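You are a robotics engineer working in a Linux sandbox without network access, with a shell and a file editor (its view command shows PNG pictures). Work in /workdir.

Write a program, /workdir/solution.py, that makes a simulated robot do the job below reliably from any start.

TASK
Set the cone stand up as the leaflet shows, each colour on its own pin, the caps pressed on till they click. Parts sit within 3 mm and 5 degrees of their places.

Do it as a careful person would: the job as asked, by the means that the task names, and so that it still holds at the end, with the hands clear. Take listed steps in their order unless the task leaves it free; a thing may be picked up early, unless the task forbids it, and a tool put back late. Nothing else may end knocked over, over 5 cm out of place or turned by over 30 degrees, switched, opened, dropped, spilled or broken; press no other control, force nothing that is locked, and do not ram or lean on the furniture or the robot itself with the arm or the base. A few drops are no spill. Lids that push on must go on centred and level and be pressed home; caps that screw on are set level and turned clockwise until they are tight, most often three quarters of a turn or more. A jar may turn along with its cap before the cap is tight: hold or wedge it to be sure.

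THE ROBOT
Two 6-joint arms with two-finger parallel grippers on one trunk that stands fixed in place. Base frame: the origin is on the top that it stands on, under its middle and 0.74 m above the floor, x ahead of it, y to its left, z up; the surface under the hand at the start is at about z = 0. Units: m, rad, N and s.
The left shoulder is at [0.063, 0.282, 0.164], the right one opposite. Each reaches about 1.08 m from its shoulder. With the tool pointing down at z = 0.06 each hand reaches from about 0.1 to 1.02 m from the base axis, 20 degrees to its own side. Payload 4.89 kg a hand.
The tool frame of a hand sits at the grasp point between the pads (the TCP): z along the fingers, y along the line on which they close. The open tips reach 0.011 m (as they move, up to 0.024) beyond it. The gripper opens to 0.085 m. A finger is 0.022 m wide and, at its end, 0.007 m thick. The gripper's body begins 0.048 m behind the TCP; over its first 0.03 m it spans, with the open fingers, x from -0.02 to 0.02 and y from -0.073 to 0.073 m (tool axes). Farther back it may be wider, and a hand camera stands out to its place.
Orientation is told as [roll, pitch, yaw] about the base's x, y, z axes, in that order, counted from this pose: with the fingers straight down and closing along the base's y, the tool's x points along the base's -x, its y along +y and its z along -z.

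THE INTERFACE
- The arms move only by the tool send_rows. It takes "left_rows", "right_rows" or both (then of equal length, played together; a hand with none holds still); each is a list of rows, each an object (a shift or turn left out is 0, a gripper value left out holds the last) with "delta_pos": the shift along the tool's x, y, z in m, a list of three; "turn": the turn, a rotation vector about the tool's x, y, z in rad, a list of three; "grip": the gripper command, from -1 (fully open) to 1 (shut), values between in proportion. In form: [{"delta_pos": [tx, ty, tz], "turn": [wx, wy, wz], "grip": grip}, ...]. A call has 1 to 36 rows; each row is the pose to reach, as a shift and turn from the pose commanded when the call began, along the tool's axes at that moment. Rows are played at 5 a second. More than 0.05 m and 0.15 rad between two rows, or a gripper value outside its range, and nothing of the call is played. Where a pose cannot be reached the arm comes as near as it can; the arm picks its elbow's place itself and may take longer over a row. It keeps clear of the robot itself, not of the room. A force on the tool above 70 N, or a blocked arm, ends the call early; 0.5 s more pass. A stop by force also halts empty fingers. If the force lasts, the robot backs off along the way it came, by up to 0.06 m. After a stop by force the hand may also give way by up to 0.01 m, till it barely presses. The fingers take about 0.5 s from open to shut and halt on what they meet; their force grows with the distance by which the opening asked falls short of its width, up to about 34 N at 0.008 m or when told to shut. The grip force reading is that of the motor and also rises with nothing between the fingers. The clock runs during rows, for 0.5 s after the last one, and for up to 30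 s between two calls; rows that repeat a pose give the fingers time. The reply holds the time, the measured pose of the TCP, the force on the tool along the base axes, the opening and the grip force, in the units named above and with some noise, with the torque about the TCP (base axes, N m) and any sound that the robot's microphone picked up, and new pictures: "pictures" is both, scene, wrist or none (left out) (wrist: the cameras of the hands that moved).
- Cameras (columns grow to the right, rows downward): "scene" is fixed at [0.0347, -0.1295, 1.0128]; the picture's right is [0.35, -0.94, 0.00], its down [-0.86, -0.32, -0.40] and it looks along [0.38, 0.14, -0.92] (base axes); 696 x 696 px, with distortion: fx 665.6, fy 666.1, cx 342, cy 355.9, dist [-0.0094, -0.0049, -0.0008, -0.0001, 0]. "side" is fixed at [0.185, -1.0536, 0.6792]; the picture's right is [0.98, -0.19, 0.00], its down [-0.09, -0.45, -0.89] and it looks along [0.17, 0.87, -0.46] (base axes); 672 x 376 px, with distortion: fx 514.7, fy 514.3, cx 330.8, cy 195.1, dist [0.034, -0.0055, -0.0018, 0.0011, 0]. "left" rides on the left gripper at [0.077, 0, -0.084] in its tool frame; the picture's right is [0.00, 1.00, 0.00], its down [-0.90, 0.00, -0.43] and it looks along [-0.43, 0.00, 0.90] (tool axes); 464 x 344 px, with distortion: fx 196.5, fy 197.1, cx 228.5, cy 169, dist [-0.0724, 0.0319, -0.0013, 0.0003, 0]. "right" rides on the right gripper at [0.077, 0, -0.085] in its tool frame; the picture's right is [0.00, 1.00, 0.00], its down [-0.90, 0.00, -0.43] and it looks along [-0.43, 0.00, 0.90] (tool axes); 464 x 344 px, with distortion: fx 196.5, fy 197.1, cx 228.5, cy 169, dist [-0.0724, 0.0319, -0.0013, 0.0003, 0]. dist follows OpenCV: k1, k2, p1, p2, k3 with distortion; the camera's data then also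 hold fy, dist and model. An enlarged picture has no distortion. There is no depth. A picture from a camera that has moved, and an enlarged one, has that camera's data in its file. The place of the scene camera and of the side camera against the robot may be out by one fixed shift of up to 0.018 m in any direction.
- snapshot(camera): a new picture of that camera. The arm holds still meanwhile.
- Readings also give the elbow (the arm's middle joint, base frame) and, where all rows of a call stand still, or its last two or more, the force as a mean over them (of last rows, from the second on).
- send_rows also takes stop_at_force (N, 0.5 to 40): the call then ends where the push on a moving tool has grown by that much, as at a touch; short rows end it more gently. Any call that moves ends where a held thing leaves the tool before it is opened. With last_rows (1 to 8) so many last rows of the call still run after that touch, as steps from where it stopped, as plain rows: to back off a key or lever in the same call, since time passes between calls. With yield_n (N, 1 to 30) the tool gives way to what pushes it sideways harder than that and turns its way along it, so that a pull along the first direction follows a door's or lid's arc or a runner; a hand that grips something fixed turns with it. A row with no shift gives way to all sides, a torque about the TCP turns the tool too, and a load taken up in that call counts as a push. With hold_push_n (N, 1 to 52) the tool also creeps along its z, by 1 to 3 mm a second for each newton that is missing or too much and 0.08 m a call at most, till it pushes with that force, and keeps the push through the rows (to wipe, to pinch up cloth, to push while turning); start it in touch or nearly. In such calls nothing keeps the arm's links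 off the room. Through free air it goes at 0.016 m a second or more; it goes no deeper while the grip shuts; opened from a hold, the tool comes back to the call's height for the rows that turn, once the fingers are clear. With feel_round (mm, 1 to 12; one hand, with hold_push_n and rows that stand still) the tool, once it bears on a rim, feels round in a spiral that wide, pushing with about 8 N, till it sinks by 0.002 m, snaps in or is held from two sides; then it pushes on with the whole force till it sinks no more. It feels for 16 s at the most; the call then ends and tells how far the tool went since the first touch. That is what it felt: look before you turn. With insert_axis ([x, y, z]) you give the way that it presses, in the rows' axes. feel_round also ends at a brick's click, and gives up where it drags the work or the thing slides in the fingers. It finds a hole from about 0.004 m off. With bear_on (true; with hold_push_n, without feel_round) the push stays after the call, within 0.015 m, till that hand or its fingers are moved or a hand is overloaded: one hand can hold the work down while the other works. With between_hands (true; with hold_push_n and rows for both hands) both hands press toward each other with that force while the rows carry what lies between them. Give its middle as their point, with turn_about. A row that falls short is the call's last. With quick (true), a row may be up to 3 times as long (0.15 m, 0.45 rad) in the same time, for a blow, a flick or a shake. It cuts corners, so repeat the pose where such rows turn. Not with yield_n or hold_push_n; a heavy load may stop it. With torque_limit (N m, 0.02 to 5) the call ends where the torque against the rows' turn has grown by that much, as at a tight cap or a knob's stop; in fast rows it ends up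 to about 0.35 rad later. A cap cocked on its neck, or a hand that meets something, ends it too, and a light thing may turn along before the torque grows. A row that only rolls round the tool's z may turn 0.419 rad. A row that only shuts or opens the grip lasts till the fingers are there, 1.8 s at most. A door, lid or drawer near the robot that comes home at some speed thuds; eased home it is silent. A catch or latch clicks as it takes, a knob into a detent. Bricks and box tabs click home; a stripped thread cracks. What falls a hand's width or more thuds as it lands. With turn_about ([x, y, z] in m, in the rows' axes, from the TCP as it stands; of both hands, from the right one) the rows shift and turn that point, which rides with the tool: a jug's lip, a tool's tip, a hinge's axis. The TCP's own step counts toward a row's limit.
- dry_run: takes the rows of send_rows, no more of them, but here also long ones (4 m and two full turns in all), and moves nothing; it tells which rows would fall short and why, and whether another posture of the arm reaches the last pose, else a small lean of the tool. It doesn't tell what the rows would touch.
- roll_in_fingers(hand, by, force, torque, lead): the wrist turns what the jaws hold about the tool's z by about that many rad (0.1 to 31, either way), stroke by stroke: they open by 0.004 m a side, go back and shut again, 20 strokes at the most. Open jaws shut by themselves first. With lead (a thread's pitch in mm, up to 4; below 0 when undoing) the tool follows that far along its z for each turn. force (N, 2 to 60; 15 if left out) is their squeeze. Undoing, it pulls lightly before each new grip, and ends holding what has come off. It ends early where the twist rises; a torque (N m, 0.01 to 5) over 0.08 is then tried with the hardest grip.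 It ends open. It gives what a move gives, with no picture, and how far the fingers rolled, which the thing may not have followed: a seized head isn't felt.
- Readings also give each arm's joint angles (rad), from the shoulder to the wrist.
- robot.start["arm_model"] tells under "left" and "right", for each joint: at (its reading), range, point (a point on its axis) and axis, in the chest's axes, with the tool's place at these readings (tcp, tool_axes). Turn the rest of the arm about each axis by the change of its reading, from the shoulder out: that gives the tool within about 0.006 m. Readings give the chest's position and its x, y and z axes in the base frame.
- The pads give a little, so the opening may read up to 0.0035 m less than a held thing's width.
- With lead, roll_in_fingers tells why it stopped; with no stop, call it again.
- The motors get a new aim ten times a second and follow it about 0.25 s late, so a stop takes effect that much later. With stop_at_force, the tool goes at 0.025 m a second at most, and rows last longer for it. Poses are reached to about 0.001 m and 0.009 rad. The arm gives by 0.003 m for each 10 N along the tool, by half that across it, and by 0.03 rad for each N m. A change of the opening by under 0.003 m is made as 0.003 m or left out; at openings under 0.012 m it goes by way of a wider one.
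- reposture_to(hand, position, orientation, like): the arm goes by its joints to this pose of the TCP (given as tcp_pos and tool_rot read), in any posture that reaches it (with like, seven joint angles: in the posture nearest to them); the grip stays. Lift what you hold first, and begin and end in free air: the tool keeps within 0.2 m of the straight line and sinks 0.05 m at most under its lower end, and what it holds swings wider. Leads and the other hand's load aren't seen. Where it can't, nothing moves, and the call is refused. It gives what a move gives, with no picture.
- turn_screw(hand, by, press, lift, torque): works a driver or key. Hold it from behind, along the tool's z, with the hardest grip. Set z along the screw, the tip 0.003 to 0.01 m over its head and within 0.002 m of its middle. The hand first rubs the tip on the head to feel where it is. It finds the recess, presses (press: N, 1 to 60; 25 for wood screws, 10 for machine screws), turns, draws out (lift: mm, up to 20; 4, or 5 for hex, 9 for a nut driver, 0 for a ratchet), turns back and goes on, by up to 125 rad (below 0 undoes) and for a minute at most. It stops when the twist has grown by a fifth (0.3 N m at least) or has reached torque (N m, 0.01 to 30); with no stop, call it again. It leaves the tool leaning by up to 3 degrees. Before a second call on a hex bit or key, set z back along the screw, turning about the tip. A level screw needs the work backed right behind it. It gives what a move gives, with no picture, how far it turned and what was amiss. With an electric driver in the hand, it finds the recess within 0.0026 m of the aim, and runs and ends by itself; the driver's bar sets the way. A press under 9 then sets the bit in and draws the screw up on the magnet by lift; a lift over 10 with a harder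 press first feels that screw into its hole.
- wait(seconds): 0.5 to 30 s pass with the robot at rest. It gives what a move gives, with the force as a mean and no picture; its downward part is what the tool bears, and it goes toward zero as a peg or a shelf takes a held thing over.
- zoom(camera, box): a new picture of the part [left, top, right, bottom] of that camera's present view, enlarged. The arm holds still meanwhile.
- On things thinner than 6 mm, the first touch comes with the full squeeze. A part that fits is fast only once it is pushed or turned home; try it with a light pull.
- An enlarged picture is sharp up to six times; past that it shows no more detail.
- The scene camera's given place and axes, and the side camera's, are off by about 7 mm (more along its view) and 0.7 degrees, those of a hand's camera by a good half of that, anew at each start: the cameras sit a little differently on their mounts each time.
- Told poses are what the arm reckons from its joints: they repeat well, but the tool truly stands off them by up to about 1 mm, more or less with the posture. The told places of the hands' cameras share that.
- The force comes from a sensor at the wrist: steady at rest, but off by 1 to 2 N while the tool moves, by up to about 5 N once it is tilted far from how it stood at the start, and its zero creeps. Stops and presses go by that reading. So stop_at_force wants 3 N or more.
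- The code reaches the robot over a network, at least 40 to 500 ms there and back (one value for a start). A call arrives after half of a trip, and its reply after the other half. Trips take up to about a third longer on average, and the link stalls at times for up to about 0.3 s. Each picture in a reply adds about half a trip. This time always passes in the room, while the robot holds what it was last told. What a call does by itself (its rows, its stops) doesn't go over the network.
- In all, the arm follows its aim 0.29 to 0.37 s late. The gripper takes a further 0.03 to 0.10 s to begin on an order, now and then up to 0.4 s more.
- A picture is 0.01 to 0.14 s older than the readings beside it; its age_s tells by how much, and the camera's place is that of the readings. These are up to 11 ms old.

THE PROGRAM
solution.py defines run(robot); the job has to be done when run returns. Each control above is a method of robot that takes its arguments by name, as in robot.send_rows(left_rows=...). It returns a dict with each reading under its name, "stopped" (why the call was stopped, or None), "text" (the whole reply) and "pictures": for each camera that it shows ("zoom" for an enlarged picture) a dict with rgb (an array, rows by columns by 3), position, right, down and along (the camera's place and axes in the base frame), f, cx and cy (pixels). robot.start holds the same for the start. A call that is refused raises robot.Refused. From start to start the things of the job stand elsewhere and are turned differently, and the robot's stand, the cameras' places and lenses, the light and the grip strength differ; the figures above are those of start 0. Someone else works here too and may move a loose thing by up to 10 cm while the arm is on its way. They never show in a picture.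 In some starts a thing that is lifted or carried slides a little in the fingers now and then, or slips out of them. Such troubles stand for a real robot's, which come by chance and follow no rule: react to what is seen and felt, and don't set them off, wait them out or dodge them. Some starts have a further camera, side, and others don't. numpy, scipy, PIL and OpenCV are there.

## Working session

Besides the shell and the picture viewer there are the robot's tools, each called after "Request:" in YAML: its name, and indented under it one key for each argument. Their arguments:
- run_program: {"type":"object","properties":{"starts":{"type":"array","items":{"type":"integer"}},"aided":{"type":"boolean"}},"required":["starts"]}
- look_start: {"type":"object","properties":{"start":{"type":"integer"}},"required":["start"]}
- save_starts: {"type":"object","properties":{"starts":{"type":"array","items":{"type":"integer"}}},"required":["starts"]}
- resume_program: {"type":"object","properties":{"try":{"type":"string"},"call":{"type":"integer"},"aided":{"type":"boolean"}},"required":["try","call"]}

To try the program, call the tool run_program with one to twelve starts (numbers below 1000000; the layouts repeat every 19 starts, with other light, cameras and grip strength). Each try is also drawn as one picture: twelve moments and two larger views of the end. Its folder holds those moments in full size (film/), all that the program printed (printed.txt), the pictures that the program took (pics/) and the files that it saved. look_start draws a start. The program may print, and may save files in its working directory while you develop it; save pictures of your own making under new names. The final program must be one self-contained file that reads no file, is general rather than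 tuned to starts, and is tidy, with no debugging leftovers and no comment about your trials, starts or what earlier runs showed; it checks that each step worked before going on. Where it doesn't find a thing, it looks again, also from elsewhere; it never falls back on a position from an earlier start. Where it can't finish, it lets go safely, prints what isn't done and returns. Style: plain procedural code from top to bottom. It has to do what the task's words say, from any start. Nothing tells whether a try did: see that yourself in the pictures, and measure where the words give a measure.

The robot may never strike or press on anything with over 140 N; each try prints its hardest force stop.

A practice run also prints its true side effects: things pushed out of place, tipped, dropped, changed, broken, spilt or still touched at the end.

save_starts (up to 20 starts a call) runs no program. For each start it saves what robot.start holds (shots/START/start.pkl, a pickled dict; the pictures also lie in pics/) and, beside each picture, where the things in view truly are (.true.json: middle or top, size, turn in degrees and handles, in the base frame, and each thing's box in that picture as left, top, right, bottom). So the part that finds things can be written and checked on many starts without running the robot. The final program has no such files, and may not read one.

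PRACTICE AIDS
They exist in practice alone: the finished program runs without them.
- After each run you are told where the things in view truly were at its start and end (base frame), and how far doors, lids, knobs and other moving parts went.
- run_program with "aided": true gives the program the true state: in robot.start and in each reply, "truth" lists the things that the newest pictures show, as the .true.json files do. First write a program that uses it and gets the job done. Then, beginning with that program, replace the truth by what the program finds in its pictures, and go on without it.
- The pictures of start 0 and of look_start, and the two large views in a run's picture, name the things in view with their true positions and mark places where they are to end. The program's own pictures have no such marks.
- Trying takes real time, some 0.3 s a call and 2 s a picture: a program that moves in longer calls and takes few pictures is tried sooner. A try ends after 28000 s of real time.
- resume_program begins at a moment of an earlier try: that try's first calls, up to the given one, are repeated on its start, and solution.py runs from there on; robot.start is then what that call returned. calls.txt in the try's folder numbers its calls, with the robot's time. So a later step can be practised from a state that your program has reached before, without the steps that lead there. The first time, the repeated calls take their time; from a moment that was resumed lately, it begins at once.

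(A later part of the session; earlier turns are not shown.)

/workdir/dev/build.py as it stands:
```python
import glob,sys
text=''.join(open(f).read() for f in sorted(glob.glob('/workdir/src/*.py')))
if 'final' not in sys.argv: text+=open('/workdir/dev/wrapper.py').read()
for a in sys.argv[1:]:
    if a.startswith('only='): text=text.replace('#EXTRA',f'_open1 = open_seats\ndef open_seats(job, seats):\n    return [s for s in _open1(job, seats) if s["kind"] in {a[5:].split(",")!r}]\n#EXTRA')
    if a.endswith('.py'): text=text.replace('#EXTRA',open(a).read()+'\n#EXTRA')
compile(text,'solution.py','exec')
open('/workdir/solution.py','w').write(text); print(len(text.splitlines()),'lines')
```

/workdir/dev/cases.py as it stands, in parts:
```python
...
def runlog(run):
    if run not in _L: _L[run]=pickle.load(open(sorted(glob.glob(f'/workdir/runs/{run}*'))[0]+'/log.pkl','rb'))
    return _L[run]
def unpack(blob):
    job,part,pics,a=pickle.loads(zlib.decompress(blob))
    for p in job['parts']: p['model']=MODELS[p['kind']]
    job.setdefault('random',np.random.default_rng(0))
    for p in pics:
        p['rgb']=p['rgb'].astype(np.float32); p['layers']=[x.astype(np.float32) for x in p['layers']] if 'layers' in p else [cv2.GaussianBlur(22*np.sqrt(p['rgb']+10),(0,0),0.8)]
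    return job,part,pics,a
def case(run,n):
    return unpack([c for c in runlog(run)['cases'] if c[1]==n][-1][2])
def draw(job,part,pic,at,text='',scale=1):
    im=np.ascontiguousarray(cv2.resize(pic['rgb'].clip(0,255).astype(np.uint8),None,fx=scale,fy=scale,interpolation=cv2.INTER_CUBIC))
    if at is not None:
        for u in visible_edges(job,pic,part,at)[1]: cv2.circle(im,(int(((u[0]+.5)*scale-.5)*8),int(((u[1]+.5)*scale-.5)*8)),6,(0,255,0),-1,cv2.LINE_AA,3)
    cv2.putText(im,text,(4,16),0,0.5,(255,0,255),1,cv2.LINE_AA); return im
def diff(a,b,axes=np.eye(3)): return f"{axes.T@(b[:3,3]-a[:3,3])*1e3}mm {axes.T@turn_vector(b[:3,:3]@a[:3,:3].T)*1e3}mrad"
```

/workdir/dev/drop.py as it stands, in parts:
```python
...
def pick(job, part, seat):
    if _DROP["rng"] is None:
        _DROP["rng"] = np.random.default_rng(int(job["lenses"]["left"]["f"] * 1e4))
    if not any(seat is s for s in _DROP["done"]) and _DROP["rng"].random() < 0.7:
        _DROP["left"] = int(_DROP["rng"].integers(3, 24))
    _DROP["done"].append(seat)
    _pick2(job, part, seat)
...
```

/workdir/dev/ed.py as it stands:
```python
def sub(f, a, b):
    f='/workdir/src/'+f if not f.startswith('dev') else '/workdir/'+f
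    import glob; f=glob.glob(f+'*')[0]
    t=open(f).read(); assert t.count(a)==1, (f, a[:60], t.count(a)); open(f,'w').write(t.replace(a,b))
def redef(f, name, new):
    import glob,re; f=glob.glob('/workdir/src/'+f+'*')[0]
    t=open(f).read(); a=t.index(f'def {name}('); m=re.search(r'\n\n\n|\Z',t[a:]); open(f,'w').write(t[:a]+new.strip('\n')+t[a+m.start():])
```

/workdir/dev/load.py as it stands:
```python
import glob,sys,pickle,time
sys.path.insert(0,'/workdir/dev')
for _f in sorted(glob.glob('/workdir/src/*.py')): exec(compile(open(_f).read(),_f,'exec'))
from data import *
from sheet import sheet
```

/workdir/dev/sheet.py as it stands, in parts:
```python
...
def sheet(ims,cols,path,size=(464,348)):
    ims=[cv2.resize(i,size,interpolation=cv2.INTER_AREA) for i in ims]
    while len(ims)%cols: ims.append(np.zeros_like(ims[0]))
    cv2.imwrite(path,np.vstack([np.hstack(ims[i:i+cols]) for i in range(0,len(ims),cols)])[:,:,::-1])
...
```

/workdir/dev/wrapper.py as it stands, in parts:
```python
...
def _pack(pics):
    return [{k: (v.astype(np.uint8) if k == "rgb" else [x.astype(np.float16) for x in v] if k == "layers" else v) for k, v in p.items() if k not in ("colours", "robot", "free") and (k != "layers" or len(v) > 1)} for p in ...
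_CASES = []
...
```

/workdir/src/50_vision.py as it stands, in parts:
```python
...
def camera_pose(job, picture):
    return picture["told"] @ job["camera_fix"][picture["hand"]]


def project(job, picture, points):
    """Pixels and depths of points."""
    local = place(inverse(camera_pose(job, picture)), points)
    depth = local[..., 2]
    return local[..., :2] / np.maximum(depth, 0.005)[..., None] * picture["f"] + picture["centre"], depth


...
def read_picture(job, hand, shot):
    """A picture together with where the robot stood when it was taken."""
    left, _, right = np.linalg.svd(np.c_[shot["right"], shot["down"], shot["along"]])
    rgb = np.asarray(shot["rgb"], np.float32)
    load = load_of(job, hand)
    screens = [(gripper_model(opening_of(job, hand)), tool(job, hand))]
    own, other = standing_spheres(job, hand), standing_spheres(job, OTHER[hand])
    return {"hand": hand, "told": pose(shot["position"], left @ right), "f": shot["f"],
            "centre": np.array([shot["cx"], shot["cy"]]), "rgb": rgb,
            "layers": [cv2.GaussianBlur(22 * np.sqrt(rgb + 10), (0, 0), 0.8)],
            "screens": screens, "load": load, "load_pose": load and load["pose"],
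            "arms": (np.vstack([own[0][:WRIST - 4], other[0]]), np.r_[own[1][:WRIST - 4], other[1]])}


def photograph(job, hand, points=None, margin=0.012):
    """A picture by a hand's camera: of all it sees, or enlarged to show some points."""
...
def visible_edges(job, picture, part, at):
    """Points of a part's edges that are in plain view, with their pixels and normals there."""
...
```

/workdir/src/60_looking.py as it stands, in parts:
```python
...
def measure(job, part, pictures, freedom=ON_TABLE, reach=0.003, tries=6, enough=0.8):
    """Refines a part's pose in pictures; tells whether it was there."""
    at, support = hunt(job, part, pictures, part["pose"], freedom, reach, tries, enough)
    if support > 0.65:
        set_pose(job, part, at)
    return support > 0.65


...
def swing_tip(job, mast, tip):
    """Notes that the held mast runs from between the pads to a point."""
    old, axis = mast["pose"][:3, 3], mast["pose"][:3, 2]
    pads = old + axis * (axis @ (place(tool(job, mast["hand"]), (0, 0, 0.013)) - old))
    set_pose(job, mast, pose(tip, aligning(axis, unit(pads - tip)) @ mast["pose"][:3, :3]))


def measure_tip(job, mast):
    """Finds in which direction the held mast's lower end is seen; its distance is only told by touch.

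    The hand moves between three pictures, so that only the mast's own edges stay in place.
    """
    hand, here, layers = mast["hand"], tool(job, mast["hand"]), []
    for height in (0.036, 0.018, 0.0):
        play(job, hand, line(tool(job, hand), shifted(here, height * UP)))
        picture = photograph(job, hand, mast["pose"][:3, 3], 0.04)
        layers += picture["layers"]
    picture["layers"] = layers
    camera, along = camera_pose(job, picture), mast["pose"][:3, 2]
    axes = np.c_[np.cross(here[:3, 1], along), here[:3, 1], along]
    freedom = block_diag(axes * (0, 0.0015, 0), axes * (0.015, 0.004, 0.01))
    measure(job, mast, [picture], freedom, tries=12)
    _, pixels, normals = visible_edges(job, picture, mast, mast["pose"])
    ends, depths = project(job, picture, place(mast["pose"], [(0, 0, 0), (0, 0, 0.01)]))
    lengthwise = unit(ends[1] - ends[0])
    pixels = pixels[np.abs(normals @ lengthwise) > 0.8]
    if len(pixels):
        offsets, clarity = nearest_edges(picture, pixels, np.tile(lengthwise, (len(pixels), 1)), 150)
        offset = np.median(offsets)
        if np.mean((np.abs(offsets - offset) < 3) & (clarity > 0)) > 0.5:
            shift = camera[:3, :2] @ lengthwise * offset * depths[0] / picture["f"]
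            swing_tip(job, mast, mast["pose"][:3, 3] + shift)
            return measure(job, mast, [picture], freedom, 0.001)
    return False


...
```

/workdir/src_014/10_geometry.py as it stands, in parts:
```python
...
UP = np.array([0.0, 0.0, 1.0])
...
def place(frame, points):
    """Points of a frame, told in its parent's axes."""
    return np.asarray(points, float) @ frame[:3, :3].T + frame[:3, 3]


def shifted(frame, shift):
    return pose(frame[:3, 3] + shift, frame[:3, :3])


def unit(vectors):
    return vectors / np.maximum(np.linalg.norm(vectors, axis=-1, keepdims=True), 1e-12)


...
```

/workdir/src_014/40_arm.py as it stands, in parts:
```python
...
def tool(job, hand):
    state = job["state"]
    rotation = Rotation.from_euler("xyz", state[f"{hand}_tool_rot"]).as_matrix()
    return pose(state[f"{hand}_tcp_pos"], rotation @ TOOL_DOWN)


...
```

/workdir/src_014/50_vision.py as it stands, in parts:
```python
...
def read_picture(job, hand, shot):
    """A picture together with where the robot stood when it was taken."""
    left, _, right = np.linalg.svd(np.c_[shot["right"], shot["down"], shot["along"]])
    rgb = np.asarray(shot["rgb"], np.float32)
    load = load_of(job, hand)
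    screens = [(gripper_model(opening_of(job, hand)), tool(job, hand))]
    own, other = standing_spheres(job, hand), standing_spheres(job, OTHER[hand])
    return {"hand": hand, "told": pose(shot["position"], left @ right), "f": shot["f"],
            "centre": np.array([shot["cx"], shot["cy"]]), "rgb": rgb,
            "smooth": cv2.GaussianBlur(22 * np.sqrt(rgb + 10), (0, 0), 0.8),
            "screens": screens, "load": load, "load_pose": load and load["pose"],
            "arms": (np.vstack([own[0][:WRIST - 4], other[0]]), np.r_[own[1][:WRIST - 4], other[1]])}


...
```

Request:
run_program:
  starts: [56]

```text
start 56: the program ran to its end; ended at 419 s after 207 calls; force stops 0; side effects: none; picture: runs/016_start56/film.png
truly, at the start (base frame, m): stand base middle [0.357, 0.071, 0.073], turned -83.0 degrees; cone holder middle [0.235, 0.353, 0.021], turned -21.0 degrees; red thread cone middle [0.461, -0.216, 0.057], turned 43.0 degrees; cone holder middle [0.338, 0.372, 0.021], turned -104.0 degrees; teal thread cone middle [0.182, 0.187, 0.057], turned 106.0 degrees; cone holder middle [0.397, 0.29, 0.021], turned -72.0 degrees; yellow thread cone middle [0.496, -0.102, 0.057], turned -67.0 degrees; square mast middle [0.249, 0.103, 0.006], turned 59.0 degrees; thread guide middle [0.467, 0.357, 0.022], turned -84.0 degrees; cone cap middle [0.288, -0.114, 0.007], turned 139.0 degrees; cone cap middle [0.112, 0.079, 0.007], turned -83.0 degrees; cone cap middle [0.308, -0.331, 0.007], turned -97.0 degrees; leaflet middle [0.633, 0.344, 0.133], turned -90.0 degrees; press spindle middle [0.398, -0.45, 0.069], turned -90.0 degrees
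truly, at the end (base frame, m): stand base middle [0.357, 0.071, 0.073], turned -83.0 degrees; cone holder middle [0.235, 0.353, 0.021], turned -21.0 degrees; red thread cone middle [0.461, -0.216, 0.057], turned 43.0 degrees; cone holder middle [0.338, 0.372, 0.021], turned -104.0 degrees; teal thread cone middle [0.182, 0.187, 0.057], turned 106.0 degrees; cone holder middle [0.397, 0.29, 0.021], turned -72.0 degrees; yellow thread cone middle [0.496, -0.102, 0.057], turned -67.0 degrees; square mast middle [0.219, 0.051, 0.006], turned -28.0 degrees; thread guide middle [0.465, 0.369, 0.022], turned -84.0 degrees; cone cap middle [0.313, -0.157, 0.007], turned 138.0 degrees; cone cap middle [0.06, 0.093, 0.007], turned -82.0 degrees; cone cap middle [0.3, -0.285, 0.007], turned -97.0 degrees; press spindle middle [0.398, -0.45, 0.069], turned -90.0 degrees; leaflet middle [0.633, 0.344, 0.133], turned -90.0 degrees
Not done: holder, holder, holder, red cone, teal cone, yellow cone, cap, cap, cap, mast, guide
```

```bash
cd /workdir && grep "DRAG\|RESULT\|hold_\|SETB\|reply" runs/016_start56/dev.log | cut -c1-190 | sed 's/.insert_axis.*}//'
```

```text
[61|87]   DRAG cap [ 309.7 -331.3    6.9] ['-9.1 right lean 0 [-15.5  58.    0. ]']
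[67|112]    play 25 {'hold_push_n': 5,  False [0.4, -1.7, 4.1] [ 292.  -273.2   37.2]
[84|142] RESULT cap [-8.3 46.  -0.2]
[84|142]   DRAG cap [113.2  78.3   6.7] ['-8.4 right lean 26 [-58.   15.5   0. ]']
[92|174]    play 25 {'hold_push_n': 5,  False [1.4, -0.3, 3.2] [55.  93.4 39.4]
[120|213] RESULT cap [-52.   15.1  -0.3]
[120|213]   DRAG cap [ 288.7 -114.3    6.7] ['-8.5 left lean 46 [ 30. -52.   0.]']
[130|246]    play 25 {'hold_push_n': 5,  False [-0.6, 0.6, 3.5] [ 323.3 -173.4   37.9]
[151|287] RESULT cap [ 26.5 -42.9   0.8]
[151|287]   DRAG guide [468.4 357.5  15.4] ['-7.9 left lean 0 [-15.5  58.    0. ]']
[159|317]    play 25 {'hold_push_n': 5,  False [0.0, 0.0, 0.7] [451.3 433.   39.6]
[174|342] RESULT guide [-2.6 11.4  0.1]
[174|342]   DRAG mast [249.1 102.4   6. ] ['-4.5 right lean 46 [-30. -52.   0.]']
[182|379]    play 25 {'hold_push_n': 5,  False [-1.1, 0.1, 4.9] [219.7  11.7  36.4]
[203|411] RESULT mast [-29.4 -50.8  -0.2]
```

```bash
cd /workdir && python3 dev/build.py && cat > dev/mastlog.sh <<'EOF'
for d in /workdir/runs/$1*; do echo "== $d"; awk '/FILL mast/{f=1} /FILL guide/{f=0} f' $d/dev.log | grep -v "plans\|DRY" | sed 's/^\[[0-9|]*\] *//' | cut -c1-100 | head -${2:-30}; done
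EOF
```

```text
2056 lines
```

Request:
run_program:
  starts: [55,56,41,45]

```text
start 55: the program ran to its end; ended at 965 s after 674 calls; force stops 0; side effects: none; picture: runs/017_start55/film.png
truly, at the start (base frame, m): stand base middle [0.359, -0.018, 0.073], turned -90.0 degrees; cone holder middle [0.369, 0.32, 0.021], turned 11.0 degrees; red thread cone middle [0.173, -0.044, 0.057], turned -14.0 degrees; cone holder middle [0.295, 0.157, 0.021], turned -88.0 degrees; teal thread cone middle [0.281, -0.404, 0.057], turned -76.0 degrees; cone holder middle [0.512, -0.109, 0.021], turned -99.0 degrees; yellow thread cone middle [0.535, -0.205, 0.057], turned 110.0 degrees; square mast middle [0.244, -0.03, 0.006], turned 56.0 degrees; thread guide middle [0.48, 0.219, 0.022], turned -73.0 degrees; cone cap middle [0.218, 0.159, 0.007], turned -95.0 degrees; cone cap middle [0.188, -0.218, 0.007], turned -52.0 degrees; cone cap middle [0.334, -0.302, 0.007], turned -166.0 degrees; leaflet middle [0.635, 0.26, 0.133], turned -90.0 degrees; press spindle middle [0.398, -0.55, 0.069], turned -90.0 degrees
truly, at the end (base frame, m): stand base middle [0.359, -0.018, 0.073], turned -90.0 degrees; cone holder middle [0.341, 0.064, 0.039], turned 82.0 degrees; red thread cone middle [0.342, 0.064, 0.079], turned -13.0 degrees; cone holder middle [0.34, -0.101, 0.039], turned 131.0 degrees; teal thread cone middle [0.341, -0.018, 0.079], turned 80.0 degrees; cone holder middle [0.341, -0.018, 0.039], turned 153.0 degrees; yellow thread cone middle [0.34, -0.099, 0.079], turned 105.0 degrees; square mast middle [0.403, -0.018, 0.143], turned 179.0 degrees; thread guide middle [0.402, -0.018, 0.265], turned -92.0 degrees; cone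 cap middle [0.341, 0.064, 0.142], turned -165.0 degrees; cone cap middle [0.341, -0.1, 0.142], turned -8.0 degrees; cone cap middle [0.341, -0.018, 0.142], turned 165.0 degrees; press spindle middle [0.398, -0.55, 0.069], turned -90.0 degrees; leaflet middle [0.635, 0.26, 0.133], turned -90.0 degrees
the mast cannot be made out in the fingers; trying again
The cone stand is set up.

start 56: the program ran to its end; ended at 877 s after 639 calls; force stops 0; side effects: none; picture: runs/017_start56/film.png
truly, at the start (base frame, m): stand base middle [0.357, 0.071, 0.073], turned -83.0 degrees; cone holder middle [0.235, 0.353, 0.021], turned -21.0 degrees; red thread cone middle [0.461, -0.216, 0.057], turned 43.0 degrees; cone holder middle [0.338, 0.372, 0.021], turned -104.0 degrees; teal thread cone middle [0.182, 0.187, 0.057], turned 106.0 degrees; cone holder middle [0.397, 0.29, 0.021], turned -72.0 degrees; yellow thread cone middle [0.496, -0.102, 0.057], turned -67.0 degrees; square mast middle [0.249, 0.103, 0.006], turned 59.0 degrees; thread guide middle [0.467, 0.357, 0.022], turned -84.0 degrees; cone cap middle [0.288, -0.114, 0.007], turned 139.0 degrees; cone cap middle [0.112, 0.079, 0.007], turned -83.0 degrees; cone cap middle [0.308, -0.331, 0.007], turned -97.0 degrees; leaflet middle [0.633, 0.344, 0.133], turned -90.0 degrees; press spindle middle [0.398, -0.45, 0.069], turned -90.0 degrees
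truly, at the end (base frame, m): stand base middle [0.357, 0.071, 0.073], turned -83.0 degrees; cone holder middle [0.338, 0.068, 0.039], turned -4.0 degrees; red thread cone middle [0.328, 0.151, 0.079], turned 122.0 degrees; cone holder middle [0.35, -0.013, 0.039], turned 60.0 degrees; teal thread cone middle [0.339, 0.069, 0.079], turned 47.0 degrees; cone holder middle [0.329, 0.149, 0.039], turned -3.0 degrees; yellow thread cone middle [0.35, -0.012, 0.079], turned -96.0 degrees; square mast middle [0.4, 0.076, 0.143], turned -173.0 degrees; thread guide middle [0.4, 0.076, 0.265], turned 97.0 degrees; cone cap middle [0.349, -0.013, 0.142], turned -19.0 degrees; cone cap middle [0.329, 0.15, 0.142], turned 7.0 degrees; cone cap middle [0.339, 0.068, 0.142], turned 81.0 degrees; press spindle middle [0.398, -0.45, 0.069], turned -90.0 degrees; leaflet middle [0.633, 0.344, 0.133], turned -90.0 degrees
the holder has slid in the fingers; trying again
the red cone is not where it was; trying again
The cone stand is set up.

start 41: the program ran to its end; ended at 951 s after 605 calls; force stops 0; side effects: none; picture: runs/017_start41/film.png
truly, at the start (base frame, m): stand base middle [0.403, -0.04, 0.073], turned -90.0 degrees; cone holder middle [0.181, -0.019, 0.021], turned 161.0 degrees; red thread cone middle [0.551, -0.141, 0.057], turned 13.0 degrees; cone holder middle [0.335, 0.189, 0.021], turned 64.0 degrees; teal thread cone middle [0.164, 0.11, 0.057], turned -157.0 degrees; cone holder middle [0.585, -0.039, 0.021], turned -155.0 degrees; yellow thread cone middle [0.329, -0.375, 0.057], turned 51.0 degrees; square mast middle [0.249, 0.055, 0.006], turned 60.0 degrees; thread guide middle [0.301, 0.306, 0.022], turned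 26.0 degrees; cone cap middle [0.421, -0.358, 0.007], turned 105.0 degrees; cone cap middle [0.117, -0.216, 0.007], turned 79.0 degrees; cone cap middle [0.301, -0.199, 0.007], turned 22.0 degrees; leaflet middle [0.598, 0.237, 0.133], turned -87.0 degrees; press spindle middle [0.398, -0.55, 0.069], turned -90.0 degrees; punch die middle [0.288, -0.505, 0.015], turned -90.0 degrees; press frame middle [0.408, -0.71, 0.073], turned -90.0 degrees
truly, at the end (base frame, m): stand base middle [0.403, -0.04, 0.073], turned -90.0 degrees; cone holder middle [0.385, -0.041, 0.039], turned 176.0 degrees; red thread cone middle [0.385, 0.044, 0.079], turned -58.0 degrees; cone holder middle [0.385, 0.042, 0.039], turned 150.0 degrees; teal thread cone middle [0.384, -0.042, 0.079], turned -138.0 degrees; cone holder middle [0.385, -0.122, 0.039], turned -109.0 degrees; yellow thread cone middle [0.386, -0.121, 0.079], turned -67.0 degrees; square mast middle [0.447, -0.04, 0.143], turned 180.0 degrees; thread guide middle [0.447, -0.04, 0.265], turned -90.0 degrees; cone cap middle [0.385, -0.122, 0.142], turned -112.0 degrees; cone cap middle [0.385, 0.042, 0.142], turned -64.0 degrees; cone cap middle [0.385, -0.04, 0.142], turned -90.0 degrees; leaflet middle [0.598, 0.237, 0.133], turned -87.0 degrees; press spindle middle [0.398, -0.55, 0.069], turned -90.0 degrees
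The cone stand is set up.

start 45: the program ran to its end; ended at 1039 s after 624 calls; force stops 0; side effects: none; picture: runs/017_start45/film.png
truly, at the start (base frame, m): stand base middle [0.4, -0.046, 0.073], turned -104.0 degrees; cone holder middle [0.237, 0.25, 0.021], turned 102.0 degrees; red thread cone middle [0.452, -0.33, 0.057], turned -8.0 degrees; cone holder middle [0.39, 0.259, 0.021], turned 152.0 degrees; teal thread cone middle [0.119, -0.221, 0.057], turned 96.0 degrees; cone holder middle [0.141, -0.016, 0.021], turned -80.0 degrees; yellow thread cone middle [0.489, -0.238, 0.057], turned 168.0 degrees; square mast middle [0.246, -0.029, 0.006], turned 61.0 degrees; thread guide middle [0.478, 0.215, 0.022], turned -90.0 degrees; cone cap middle [0.45, -0.419, 0.007], turned 20.0 degrees; cone cap middle [0.609, -0.101, 0.007], turned 180.0 degrees; cone cap middle [0.267, -0.259, 0.007], turned 69.0 degrees; leaflet middle [0.613, 0.319, 0.133], turned -89.0 degrees; punch die middle [0.288, -0.505, 0.015], turned -90.0 degrees; press spindle middle [0.398, -0.55, 0.069], turned -90.0 degrees
truly, at the end (base frame, m): stand base middle [0.4, -0.046, 0.073], turned -104.0 degrees; red thread cone middle [0.403, 0.04, 0.079], turned 179.0 degrees; cone holder middle [0.402, 0.038, 0.039], turned -147.0 degrees; teal thread cone middle [0.382, -0.042, 0.079], turned -161.0 degrees; cone holder middle [0.363, -0.12, 0.039], turned -180.0 degrees; yellow thread cone middle [0.362, -0.119, 0.079], turned 99.0 degrees; square mast middle [0.443, -0.056, 0.143], turned 166.0 degrees; thread guide middle [0.443, -0.056, 0.265], turned -104.0 degrees; cone cap middle [0.363, -0.121, 0.142], turned 111.0 degrees; cone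 cap middle [0.403, 0.038, 0.142], turned 126.0 degrees; cone cap middle [0.383, -0.041, 0.142], turned -148.0 degrees; press spindle middle [0.398, -0.55, 0.069], turned -90.0 degrees; leaflet middle [0.613, 0.319, 0.133], turned -89.0 degrees
something has been moved; trying again
The cone stand is set up.
```

```bash
cd /workdir && bash dev/mastlog.sh 017 60 | grep -v "mast\* [01].[0-9]*/[0-9]* \[ *-\?0\.[0-4]* *-\?0\.[0-4]* *-\?0\.[0-4]* *\]"
```

```text
== /workdir/runs/017_start41
FILL mast pale [ 0. 44.] real 324s
m#81 mast 1.00/1 [ 0.3  1.  -0.1] [0 0 0] 
m#82 mast 1.00/1 [-0.   0.1 -0.1] [0 0 0] 
swing [ 0. -0.  0.]
m#85 mast* 0.79/13 [-0.  -1.5  0. ] [ 9  0 -9] 
swing [ 1.   0.1 -2.9]
m#87 base 1.00/1 [0.4 0.5 0.7] [ 0 -1  1] 
m#88 base 0.78/13 [ 0.5 -0.1  0.5] [ 2 -1 -4] 
m#90 mast* 0.99/1 [-0.5 -0.3  0.5] [ 0 -5 -1] 
swing [-0.  -0.   0.1]
down 22.3 stop=False F=[1.2, 0.3, -0.5] B[ 0.6 43.7 61.2]
down 23.8 stop=False F=[1.0, 0.9, -0.8] B[ 0.3 43.5 37.5]
down 13.5 stop=False F=[1.0, 0.8, -1.0] B[ 0.6 43.4 24.2]
down 15.2 stop=True F=[0.3, 1.0, 0.4] B[ 0.4 43.5 16.6]
m#92 mast 1.00/1 [ 0.8 -0.6  0. ] [-6 -6  1] B[ 0.6 44.8 18. ]
m#93 base 0.90/1 [ 0.6 -0.1 -0. ] [0 1 4] 
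== /workdir/runs/017_start45
FILL mast pale [ 0. 44.] real 362s
m#87 mast 1.00/1 [ 2.  -0.5 -0.2] [0 0 2] 
m#88 mast 0.99/1 [-0.6 -0.6 -0.2] [ 0  0 -6] 
m#89 mast* 0.83/1 [-0.2  1.2  0.2] [13 -2 11] 
swing [-0.  0. -0.]
m#91 mast* 0.97/1 [ 0.6 -1.5 -0.6] [ -3   7 -11] 
swing [ 0.  -0.  -0.1]
m#93 base 1.00/1 [ 0.8 -0.6  0.9] [ 0  0 -9] 
m#94 base 0.83/1 [0.1 0.  0.1] [ 0 -1  6] 
swing [-0.  0.  0.]
down 21.8 stop=False F=[1.4, -1.3, 0.9] B[-0.1 43.5 61.5]
down 24.6 stop=False F=[1.8, -1.1, 0.7] B[ 0.1 44.  37.7]
down 13.7 stop=False F=[1.9, -1.3, 1.3] B[ 0.1 43.9 23.5]
down 14.5 stop=True F=[1.6, -1.3, 1.8] B[ 0.3 43.8 17.6]
m#98 mast 0.99/1 [0.8 0.5 0. ] [  3  -3 -34] B[-0.7 44.6 18. ]
m#99 base 0.91/1 [ 0.2 -0.2 -0.3] [0 0 1] 
== /workdir/runs/017_start55
FILL mast pale [ 0. 44.] real 293s
m#83 mast 1.00/1 [ 1.2  0.6 -0. ] [ 0  0 -4] 
m#84 mast 1.00/1 [-0.2 -0.   0. ] [0 0 1] 
swing [0. 0. 0.]
m#87 mast* 0.80/1 [ 1.1 -0.5 -1.2] [ 6 13 -4] 
swing [ 0.  -0.  -0.1]
m#89 base 1.00/1 [-0.6  0.1  0.1] [ 0  0 -2] 
m#90 base 0.72/13 [ 0.   0.7 -0.8] [ 0  0 -2] 
swing [  0.1  -5.4 -16.2]
m#93 mast* 0.42/7 [ -0.2 -11.1  -0.2] [ 47   0 -51] 
SETBACK in measure_load the mast cannot be made out in the fingers
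SET DOWN mast
down 60.0 stop=False F=[-0.4, -1.2, -0.5] B[340.5  28.1  27.7]
down 28.0 stop=True F=[-0.4, -1.0, 0.6] B[340.9  28.3   9.3]
LOSE mast [ 449.4 -250.6    5.7]
search #94 mast [ 456.  -238.2    5.6] up 0.00
search #96 mast [ 456.8 -238.6    5.4] up 0.00
m#99 mast 1.00/1 [ 0.4 -0.8 -0.1] [0 0 1] 
m#100 mast 1.00/1 [-0.2 -0.  -0.1] [ 0  0 -1] 
m#101 mast* 0.83/9 [-0.5  0.4  0.5] [-3 -6  3] 
swing [-0. -0.  0.]
m#103 mast* 0.87/1 [ 0.6  2.2 -0.6] [0 7 0] 
swing [ 0.   0.  -0.1]
m#105 base 1.00/1 [-1.1 -0.4 -1.2] [ 0  1 -1] 
m#106 base 0.79/13 [ 0.3  0.2 -0.3] [  1   1 -10] 
swing [-0.  -0.   0.1]
down 21.2 stop=False F=[1.4, 0.6, 0.4] B[-0.8 43.6 62.1]
down 25.1 stop=False F=[1.4, 0.9, 0.6] B[ 0.  44.2 36.8]
down 12.8 stop=False F=[1.4, 0.9, 0.1] B[-0.1 44.2 23.3]
down 14.3 stop=True F=[0.8, 0.7, 2.2] B[ 0.1 44.1 19.2]
m#110 mast 0.93/1 [ 0.9 -0.8 -0. ] [-9 -4  2] B[ 0.8 44.9 18. ]
m#111 base 0.85/1 [ 1.  -0.8  1.9] [-2  0 -2] 
== /workdir/runs/017_start56
FILL mast pale [ 0. 44.] real 325s
m#93 mast 1.00/1 [ 1.4  0.5 -0.1] [0 0 0] 
m#94 mast 1.00/1 [ 0.2 -0.1 -0.1] [ 0  0 -1] 
m#95 mast* 1.00/1 [ 0.1  1.2 -0.1] [ 2  1 -2] 
swing [ 0. -0. -0.]
m#97 mast* 0.84/1 [ 0.2 -1.7 -0.2] [ 4  2 -5] 
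swing [ 0.7  0.1 -2. ]
m#99 base 1.00/1 [0.3 0.3 0.1] [0 0 3] 
m#100 base 0.83/1 [ 0.6 -0.4 -0.3] [ 2  0 -3] 
swing [-0. -0.  0.]
down 21.3 stop=False F=[-1.4, -0.7, -1.8] B[ 0.9 43.3 62.3]
down 25.2 stop=False F=[-2.3, -0.7, -2.0] B[ 0.7 43.2 36.7]
down 12.7 stop=False F=[-2.6, -1.1, -0.9] B[ 0.4 43.  24.8]
down 15.8 stop=True F=[-1.7, -0.9, -0.3] B[ 0.7 43.9 17.1]
m#104 mast 0.95/1 [0.3 0.6 0. ] [ 3 -4  1] B[-0.6 44.3 18. ]
m#105 base 0.94/1 [0.8 0.2 0.4] [0 0 2] 
```

```bash
cd /workdir && cat > dev/v_layers.py <<'EOF'
exec(open('/workdir/dev/cases.py').read())
ims=[]
for arg in sys.argv[1:]:
    run,n=arg.split(':'); job,part,pics,a=case(run,int(n))
    for l in pics[0]['layers']: ims.append(draw(job,part,dict(pics[0],rgb=(l/22)**2-10),a[0],arg))
sheet(ims,3,'/workdir/view/a.png',(464,348))
EOF
python3 dev/v_layers.py 017_start55:92 017_start41:85; grep "m#9[1-3]" runs/017_start55/dev.log
```

```text
[526|731]   m#92 mast* 0.96/4 [ 0.4 -0.3 -0.4] [-1  5  3] 
[526|731]   m#93 mast* 0.42/7 [ -0.2 -11.1  -0.2] [ 47   0 -51] 
```

View /workdir/view/a.png

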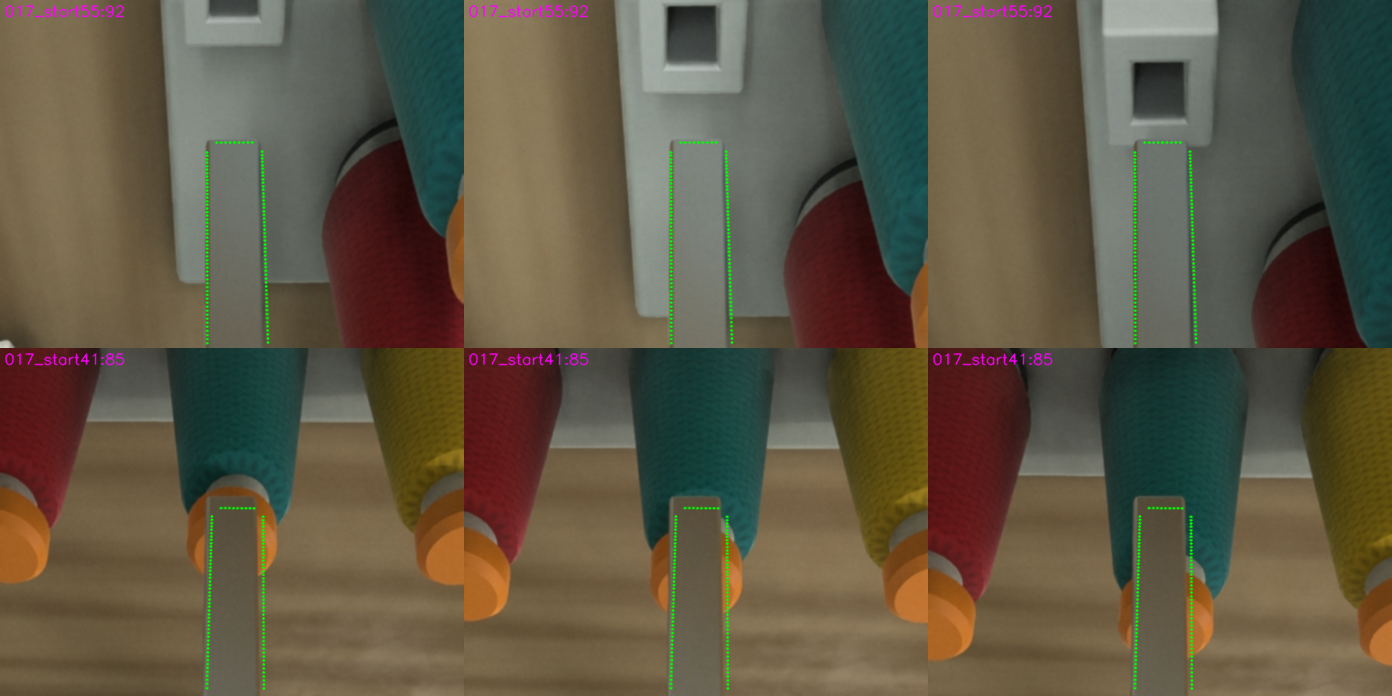

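```bash
cd /workdir && cat > dev/t_tip.py <<'EOF'
exec(open('/workdir/dev/cases.py').read())
for d in sorted(glob.glob('/workdir/runs/017*')):
    run=d.split('/')[-1]; seen=set()
    for c in runlog(run)['cases']:
        if c[0]!='hunt': continue
        job,part,pics,a=unpack(c[2])
        if part['kind']!='mast' or not part['hand'] or a[2]>0.002: continue
        pic=pics[0]; at=a[0]
        _,px,nm=visible_edges(job,pic,part,at); ends,dp=project(job,pic,place(at,[(0,0,0),(0,0,0.01)])); L=unit(ends[1]-ends[0]); px=px[np.abs(nm@L)>0.8]
        mid=px.mean(0); o=np.arange(-100,150.); side=np.array([-L[1],L[0]])
        grid=(mid+o[:,None,None]*L+np.arange(-12,13)[None,:,None]*side).astype(np.float32)
        out=[]
        for l in pic['layers']:
            p=cv2.remap(l,grid,None,cv2.INTER_LINEAR,borderMode=cv2.BORDER_REPLICATE).mean(1); s=np.linalg.norm(p[2:]-p[:-2],axis=1); oo=o[1:-1]
            out.append((s[np.abs(oo)<3].max(), s[oo>7].max(), oo[oo>7][s[oo>7].argmax()]))
        print(run[-2:],c[1],'tip',np.array(out)[:,0],'face',np.array(out)[:,1],np.array(out)[:,2])
EOF
python3 dev/t_tip.py
```

```text
41 84 tip [117.  113.7 112.3] face [1.1 1.1 1.3] [ 8. 13. 24.]
41 86 tip [43.9 54.9 71.4] face [1.9 2.5 2.2] [ 41. 137. 121.]
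41 91 tip [ 67.7  73.7 100.7] face [1.8 2.4 1.5] [ 25. 132. 127.]
45 90 tip [ 97.8 102.1  98.6] face [0.8 0.8 1.6] [63. 54. 20.]
45 92 tip [43.3 52.5 60.7] face [2.9 2.8 3. ] [104. 106.  75.]
45 97 tip [59.3 67.6 87.8] face [2.9 4.  2.5] [21. 78. 29.]
55 86 tip [103.6 100.6  99.2] face [1.1 1.4 1.2] [ 11. 101.   9.]
55 88 tip [49.4 31.4 27.6] face [1.5 1.4 1.7] [ 12.  82. 133.]
55 93 tip [  3.1  42.3 114.6] face [13.9 32.  49.5] [77. 32. 57.]
55 102 tip [107.9  63.3  28.5] face [1.3 1.1 1.9] [132. 142.  44.]
55 104 tip [40.4 48.3 65.6] face [1.7 1.5 1.8] [21. 87. 87.]
55 109 tip [78.5 94.3 65.6] face [1.3 1.6 1.8] [129.  55. 145.]
56 96 tip [69.5 74.3 69.2] face [2.8 1.7 2.2] [144. 109.  92.]
56 98 tip [41.6 87.6 97.4] face [2.3 2.7 2.7] [136.  61. 139.]
56 103 tip [ 98.8 126.6  77. ] face [3.2 2.4 2.1] [81. 74. 56.]
```

```bash
cd /workdir && python3 - <<'EOF'
exec(open('/workdir/dev/ed.py').read())
sub('50','''"layers": [cv2.GaussianBlur(22 * np.sqrt(rgb + 10), (0, 0), 0.8)],''','''"smooth": cv2.GaussianBlur(22 * np.sqrt(rgb + 10), (0, 0), 0.8),''')
redef('50','nearest_edges','''
def profiles(picture, pixels, ways, offsets, half_width):
    """The colours along narrow bands that run some ways through pixels."""
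    line = pixels[:, None] + offsets[None, :, None] * ways[:, None]
    sideways = np.c_[-ways[:, 1], ways[:, 0]][:, None]
    return np.mean([cv2.remap(picture["smooth"], (line + shift * sideways).astype(np.float32), None, cv2.INTER_LINEAR,
                              borderMode=cv2.BORDER_REPLICATE) for shift in range(-half_width, half_width + 1)], axis=0)


def nearest_edges(picture, pixels, normals, reach):
    """Along each normal: the offset in pixels of the likeliest edge within reach, and how clear it is."""
    offsets = np.arange(-reach - 1.5, reach + 1.6, 0.5)
    profile = profiles(picture, pixels, normals, offsets, 2)
    slope, offsets = np.linalg.norm(profile[:, 4:] - profile[:, :-4], axis=2), offsets[2:-2]
    peaks = (slope[:, 1:-1] >= slope[:, :-2]) & (slope[:, 1:-1] > slope[:, 2:])
    merit = peaks * slope[:, 1:-1].clip(0, 40) * np.exp(-1.1 * (offsets[1:-1] / reach) ** 2)
    rows, best = np.arange(len(pixels)), merit.argmax(axis=1) + 1
    before, strength, after = (slope[rows, best + shift] for shift in (-1, 0, 1))
    fraction = (0.5 * (before - after) / np.minimum(before - 2 * strength + after, -1e-6)).clip(-1, 1)
    return offsets[best] + 0.5 * fraction, ((strength - 4) / 16).clip(0, 1) * (merit.max(axis=1) > 0)
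''')
redef('60','measure_tip','''
def measure_tip(job, mast):
    """Finds in which direction the held mast's lower end is seen; its distance is only told by touch.

    The mast is pictured against three backgrounds. It ends at the first edge across it that any of them shows.
    """
    hand, here, pictures = mast["hand"], tool(job, mast["hand"]), []
    for height in (0.036, 0.018, 0.0):
        play(job, hand, line(tool(job, hand), shifted(here, height * UP)))
        pictures.append(photograph(job, hand, mast["pose"][:3, 3], 0.04))
    last, along = pictures[-1], mast["pose"][:3, 2]
    pictures = [dict(last, smooth=picture["smooth"]) for picture in pictures]
    axes = np.c_[np.cross(here[:3, 1], along), here[:3, 1], along]
    freedom = block_diag(axes * (0, 0.0015, 0), axes * (0.015, 0.004, 0.01))
    measure(job, mast, pictures, freedom, tries=12)

    facing = max(place(mast["pose"], 0.006 * np.array([(1, 0, 0), (0, 1, 0), (-1, 0, 0), (0, -1, 0)])),
                 key=lambda point: point @ here[:3, 0])
    (end, inner), depths = project(job, last, [facing, facing + 0.01 * along])
    outward, offsets = unit(end - inner), np.arange(-140.0, 160.0)
    bands = np.vstack([profiles(picture, end[None], outward[None], offsets, 10) for picture in pictures])
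    slopes = np.linalg.norm(bands[:, 2:] - bands[:, :-2], axis=2).max(axis=0)
    first = np.argmax(slopes > 9)
    beyond = offsets[first + 1 + slopes[first:first + 6].argmax()] * depths[0] / last["f"]
    swing_tip(job, mast, mast["pose"][:3, 3] + beyond * camera_pose(job, last)[:3, :2] @ outward)
    return measure(job, mast, pictures, freedom, 0.001)
''')
sub('dev/wrapper.py','''{k: (v.astype(np.uint8) if k == "rgb" else [x.astype(np.float16) for x in v] if k == "layers" else v) for k, v in p.items() if k not in ("colours", "robot", "free") and (k != "layers" or len(v) > 1)}''',
'''{k: (v if k != "rgb" else ((p["smooth"] / 22) ** 2 - 10).clip(0, 255).astype(np.uint8) if p is not pics[-1] and v is pics[-1]["rgb"] else v.astype(np.uint8)) for k, v in p.items() if k not in ("smooth", "colours", "robot", "free")}''')
sub('dev/cases.py','''p['layers']=[x.astype(np.float32) for x in p['layers']] if 'layers' in p else [cv2.GaussianBlur(22*np.sqrt(p['rgb']+10),(0,0),0.8)]''','''p['smooth']=cv2.GaussianBlur(22*np.sqrt(p['rgb']+10),(0,0),0.8)''')
EOF
cat > dev/t_tip.py <<'EOF'
exec(open('/workdir/dev/cases.py').read())
for d in sorted(glob.glob('/workdir/runs/017*')):
    run=d.split('/')[-1]
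    for c in runlog(run)['cases']:
        if c[0]!='hunt': continue
        job,part,pics,a=unpack(c[2])
        if part['kind']!='mast' or not part['hand'] or a[2]<0.002: continue
        part=[p for p in job['parts'] if p['kind']=='mast'][0]
        Ls=iter([x.astype(np.float32) for x in pics[0]['layers']])
        play=lambda *a:None; photograph=lambda *a: dict(pics[0],smooth=next(Ls))
        b=part['pose']; ok=measure_tip(job,part); print(run[-2:],c[1],ok,diff(b,part['pose'],tool(job,part['hand'])[:3,:3]))
EOF
python3 dev/t_tip.py; sed -i 's/ < 0.7:/ < DROP_SHARE:/; 1a DROP_SHARE = 0.7' dev/drop.py; sed 's/DROP_SHARE = 0.7/DROP_SHARE = 1.0 /; s/if not any(seat is s/if seat["kind"] in ("mast", "guide") and not any(seat is s/' dev/drop.py > dev/drop_mg.py; python3 dev/build.py dev/drop_mg.py
```

```text
41 83 True [-0.2  0.3 -0.4]mm [-9.3  0.9  5.4]mrad
41 85 True [ 2.3 -1.5 -3. ]mm [ 7.9 30.4 -5.6]mrad
41 90 True [-0.6 -0.3 -0.1]mm [-0.9 -2.9 -0.4]mrad
45 89 True [-0.2  1.1 -0.4]mm [21.3  1.3 15.5]mrad
45 91 True [ 0.6 -1.6 -1.3]mm [-11.   10.8 -18.7]mrad
45 96 True [ 0.1  0.1 -0.7]mm [8.8 4.3 6. ]mrad
55 85 True [-0.2  0.2 -0.4]mm [-5.9  1.   4.4]mrad
55 87 True [ 1.2 -0.5 -1.2]mm [ 7.9 13.5 -3.5]mrad
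55 92 True [ 0.5 -0.3 -0.2]mm [-0.9  4.2  3.1]mrad
55 101 True [-0.6  0.4 -0. ]mm [-4.3 -2.9  3.8]mrad
55 103 True [ 0.6  2.  -1.2]mm [ 1.8  9.9 -1.2]mrad
55 108 True [-0.3 -0.6 -0.4]mm [ 3.2  0.6 -8.4]mrad
56 95 True [-0.   1.2 -0.6]mm [ 1.5  3.7 -2.6]mrad
56 97 True [ 1.6 -1.6 -2.2]mm [ 1.5 21.7 -2.1]mrad
56 102 True [-0.1  0.3 -0.8]mm [-3.3  4.5  1.5]mrad
2080 lines
```

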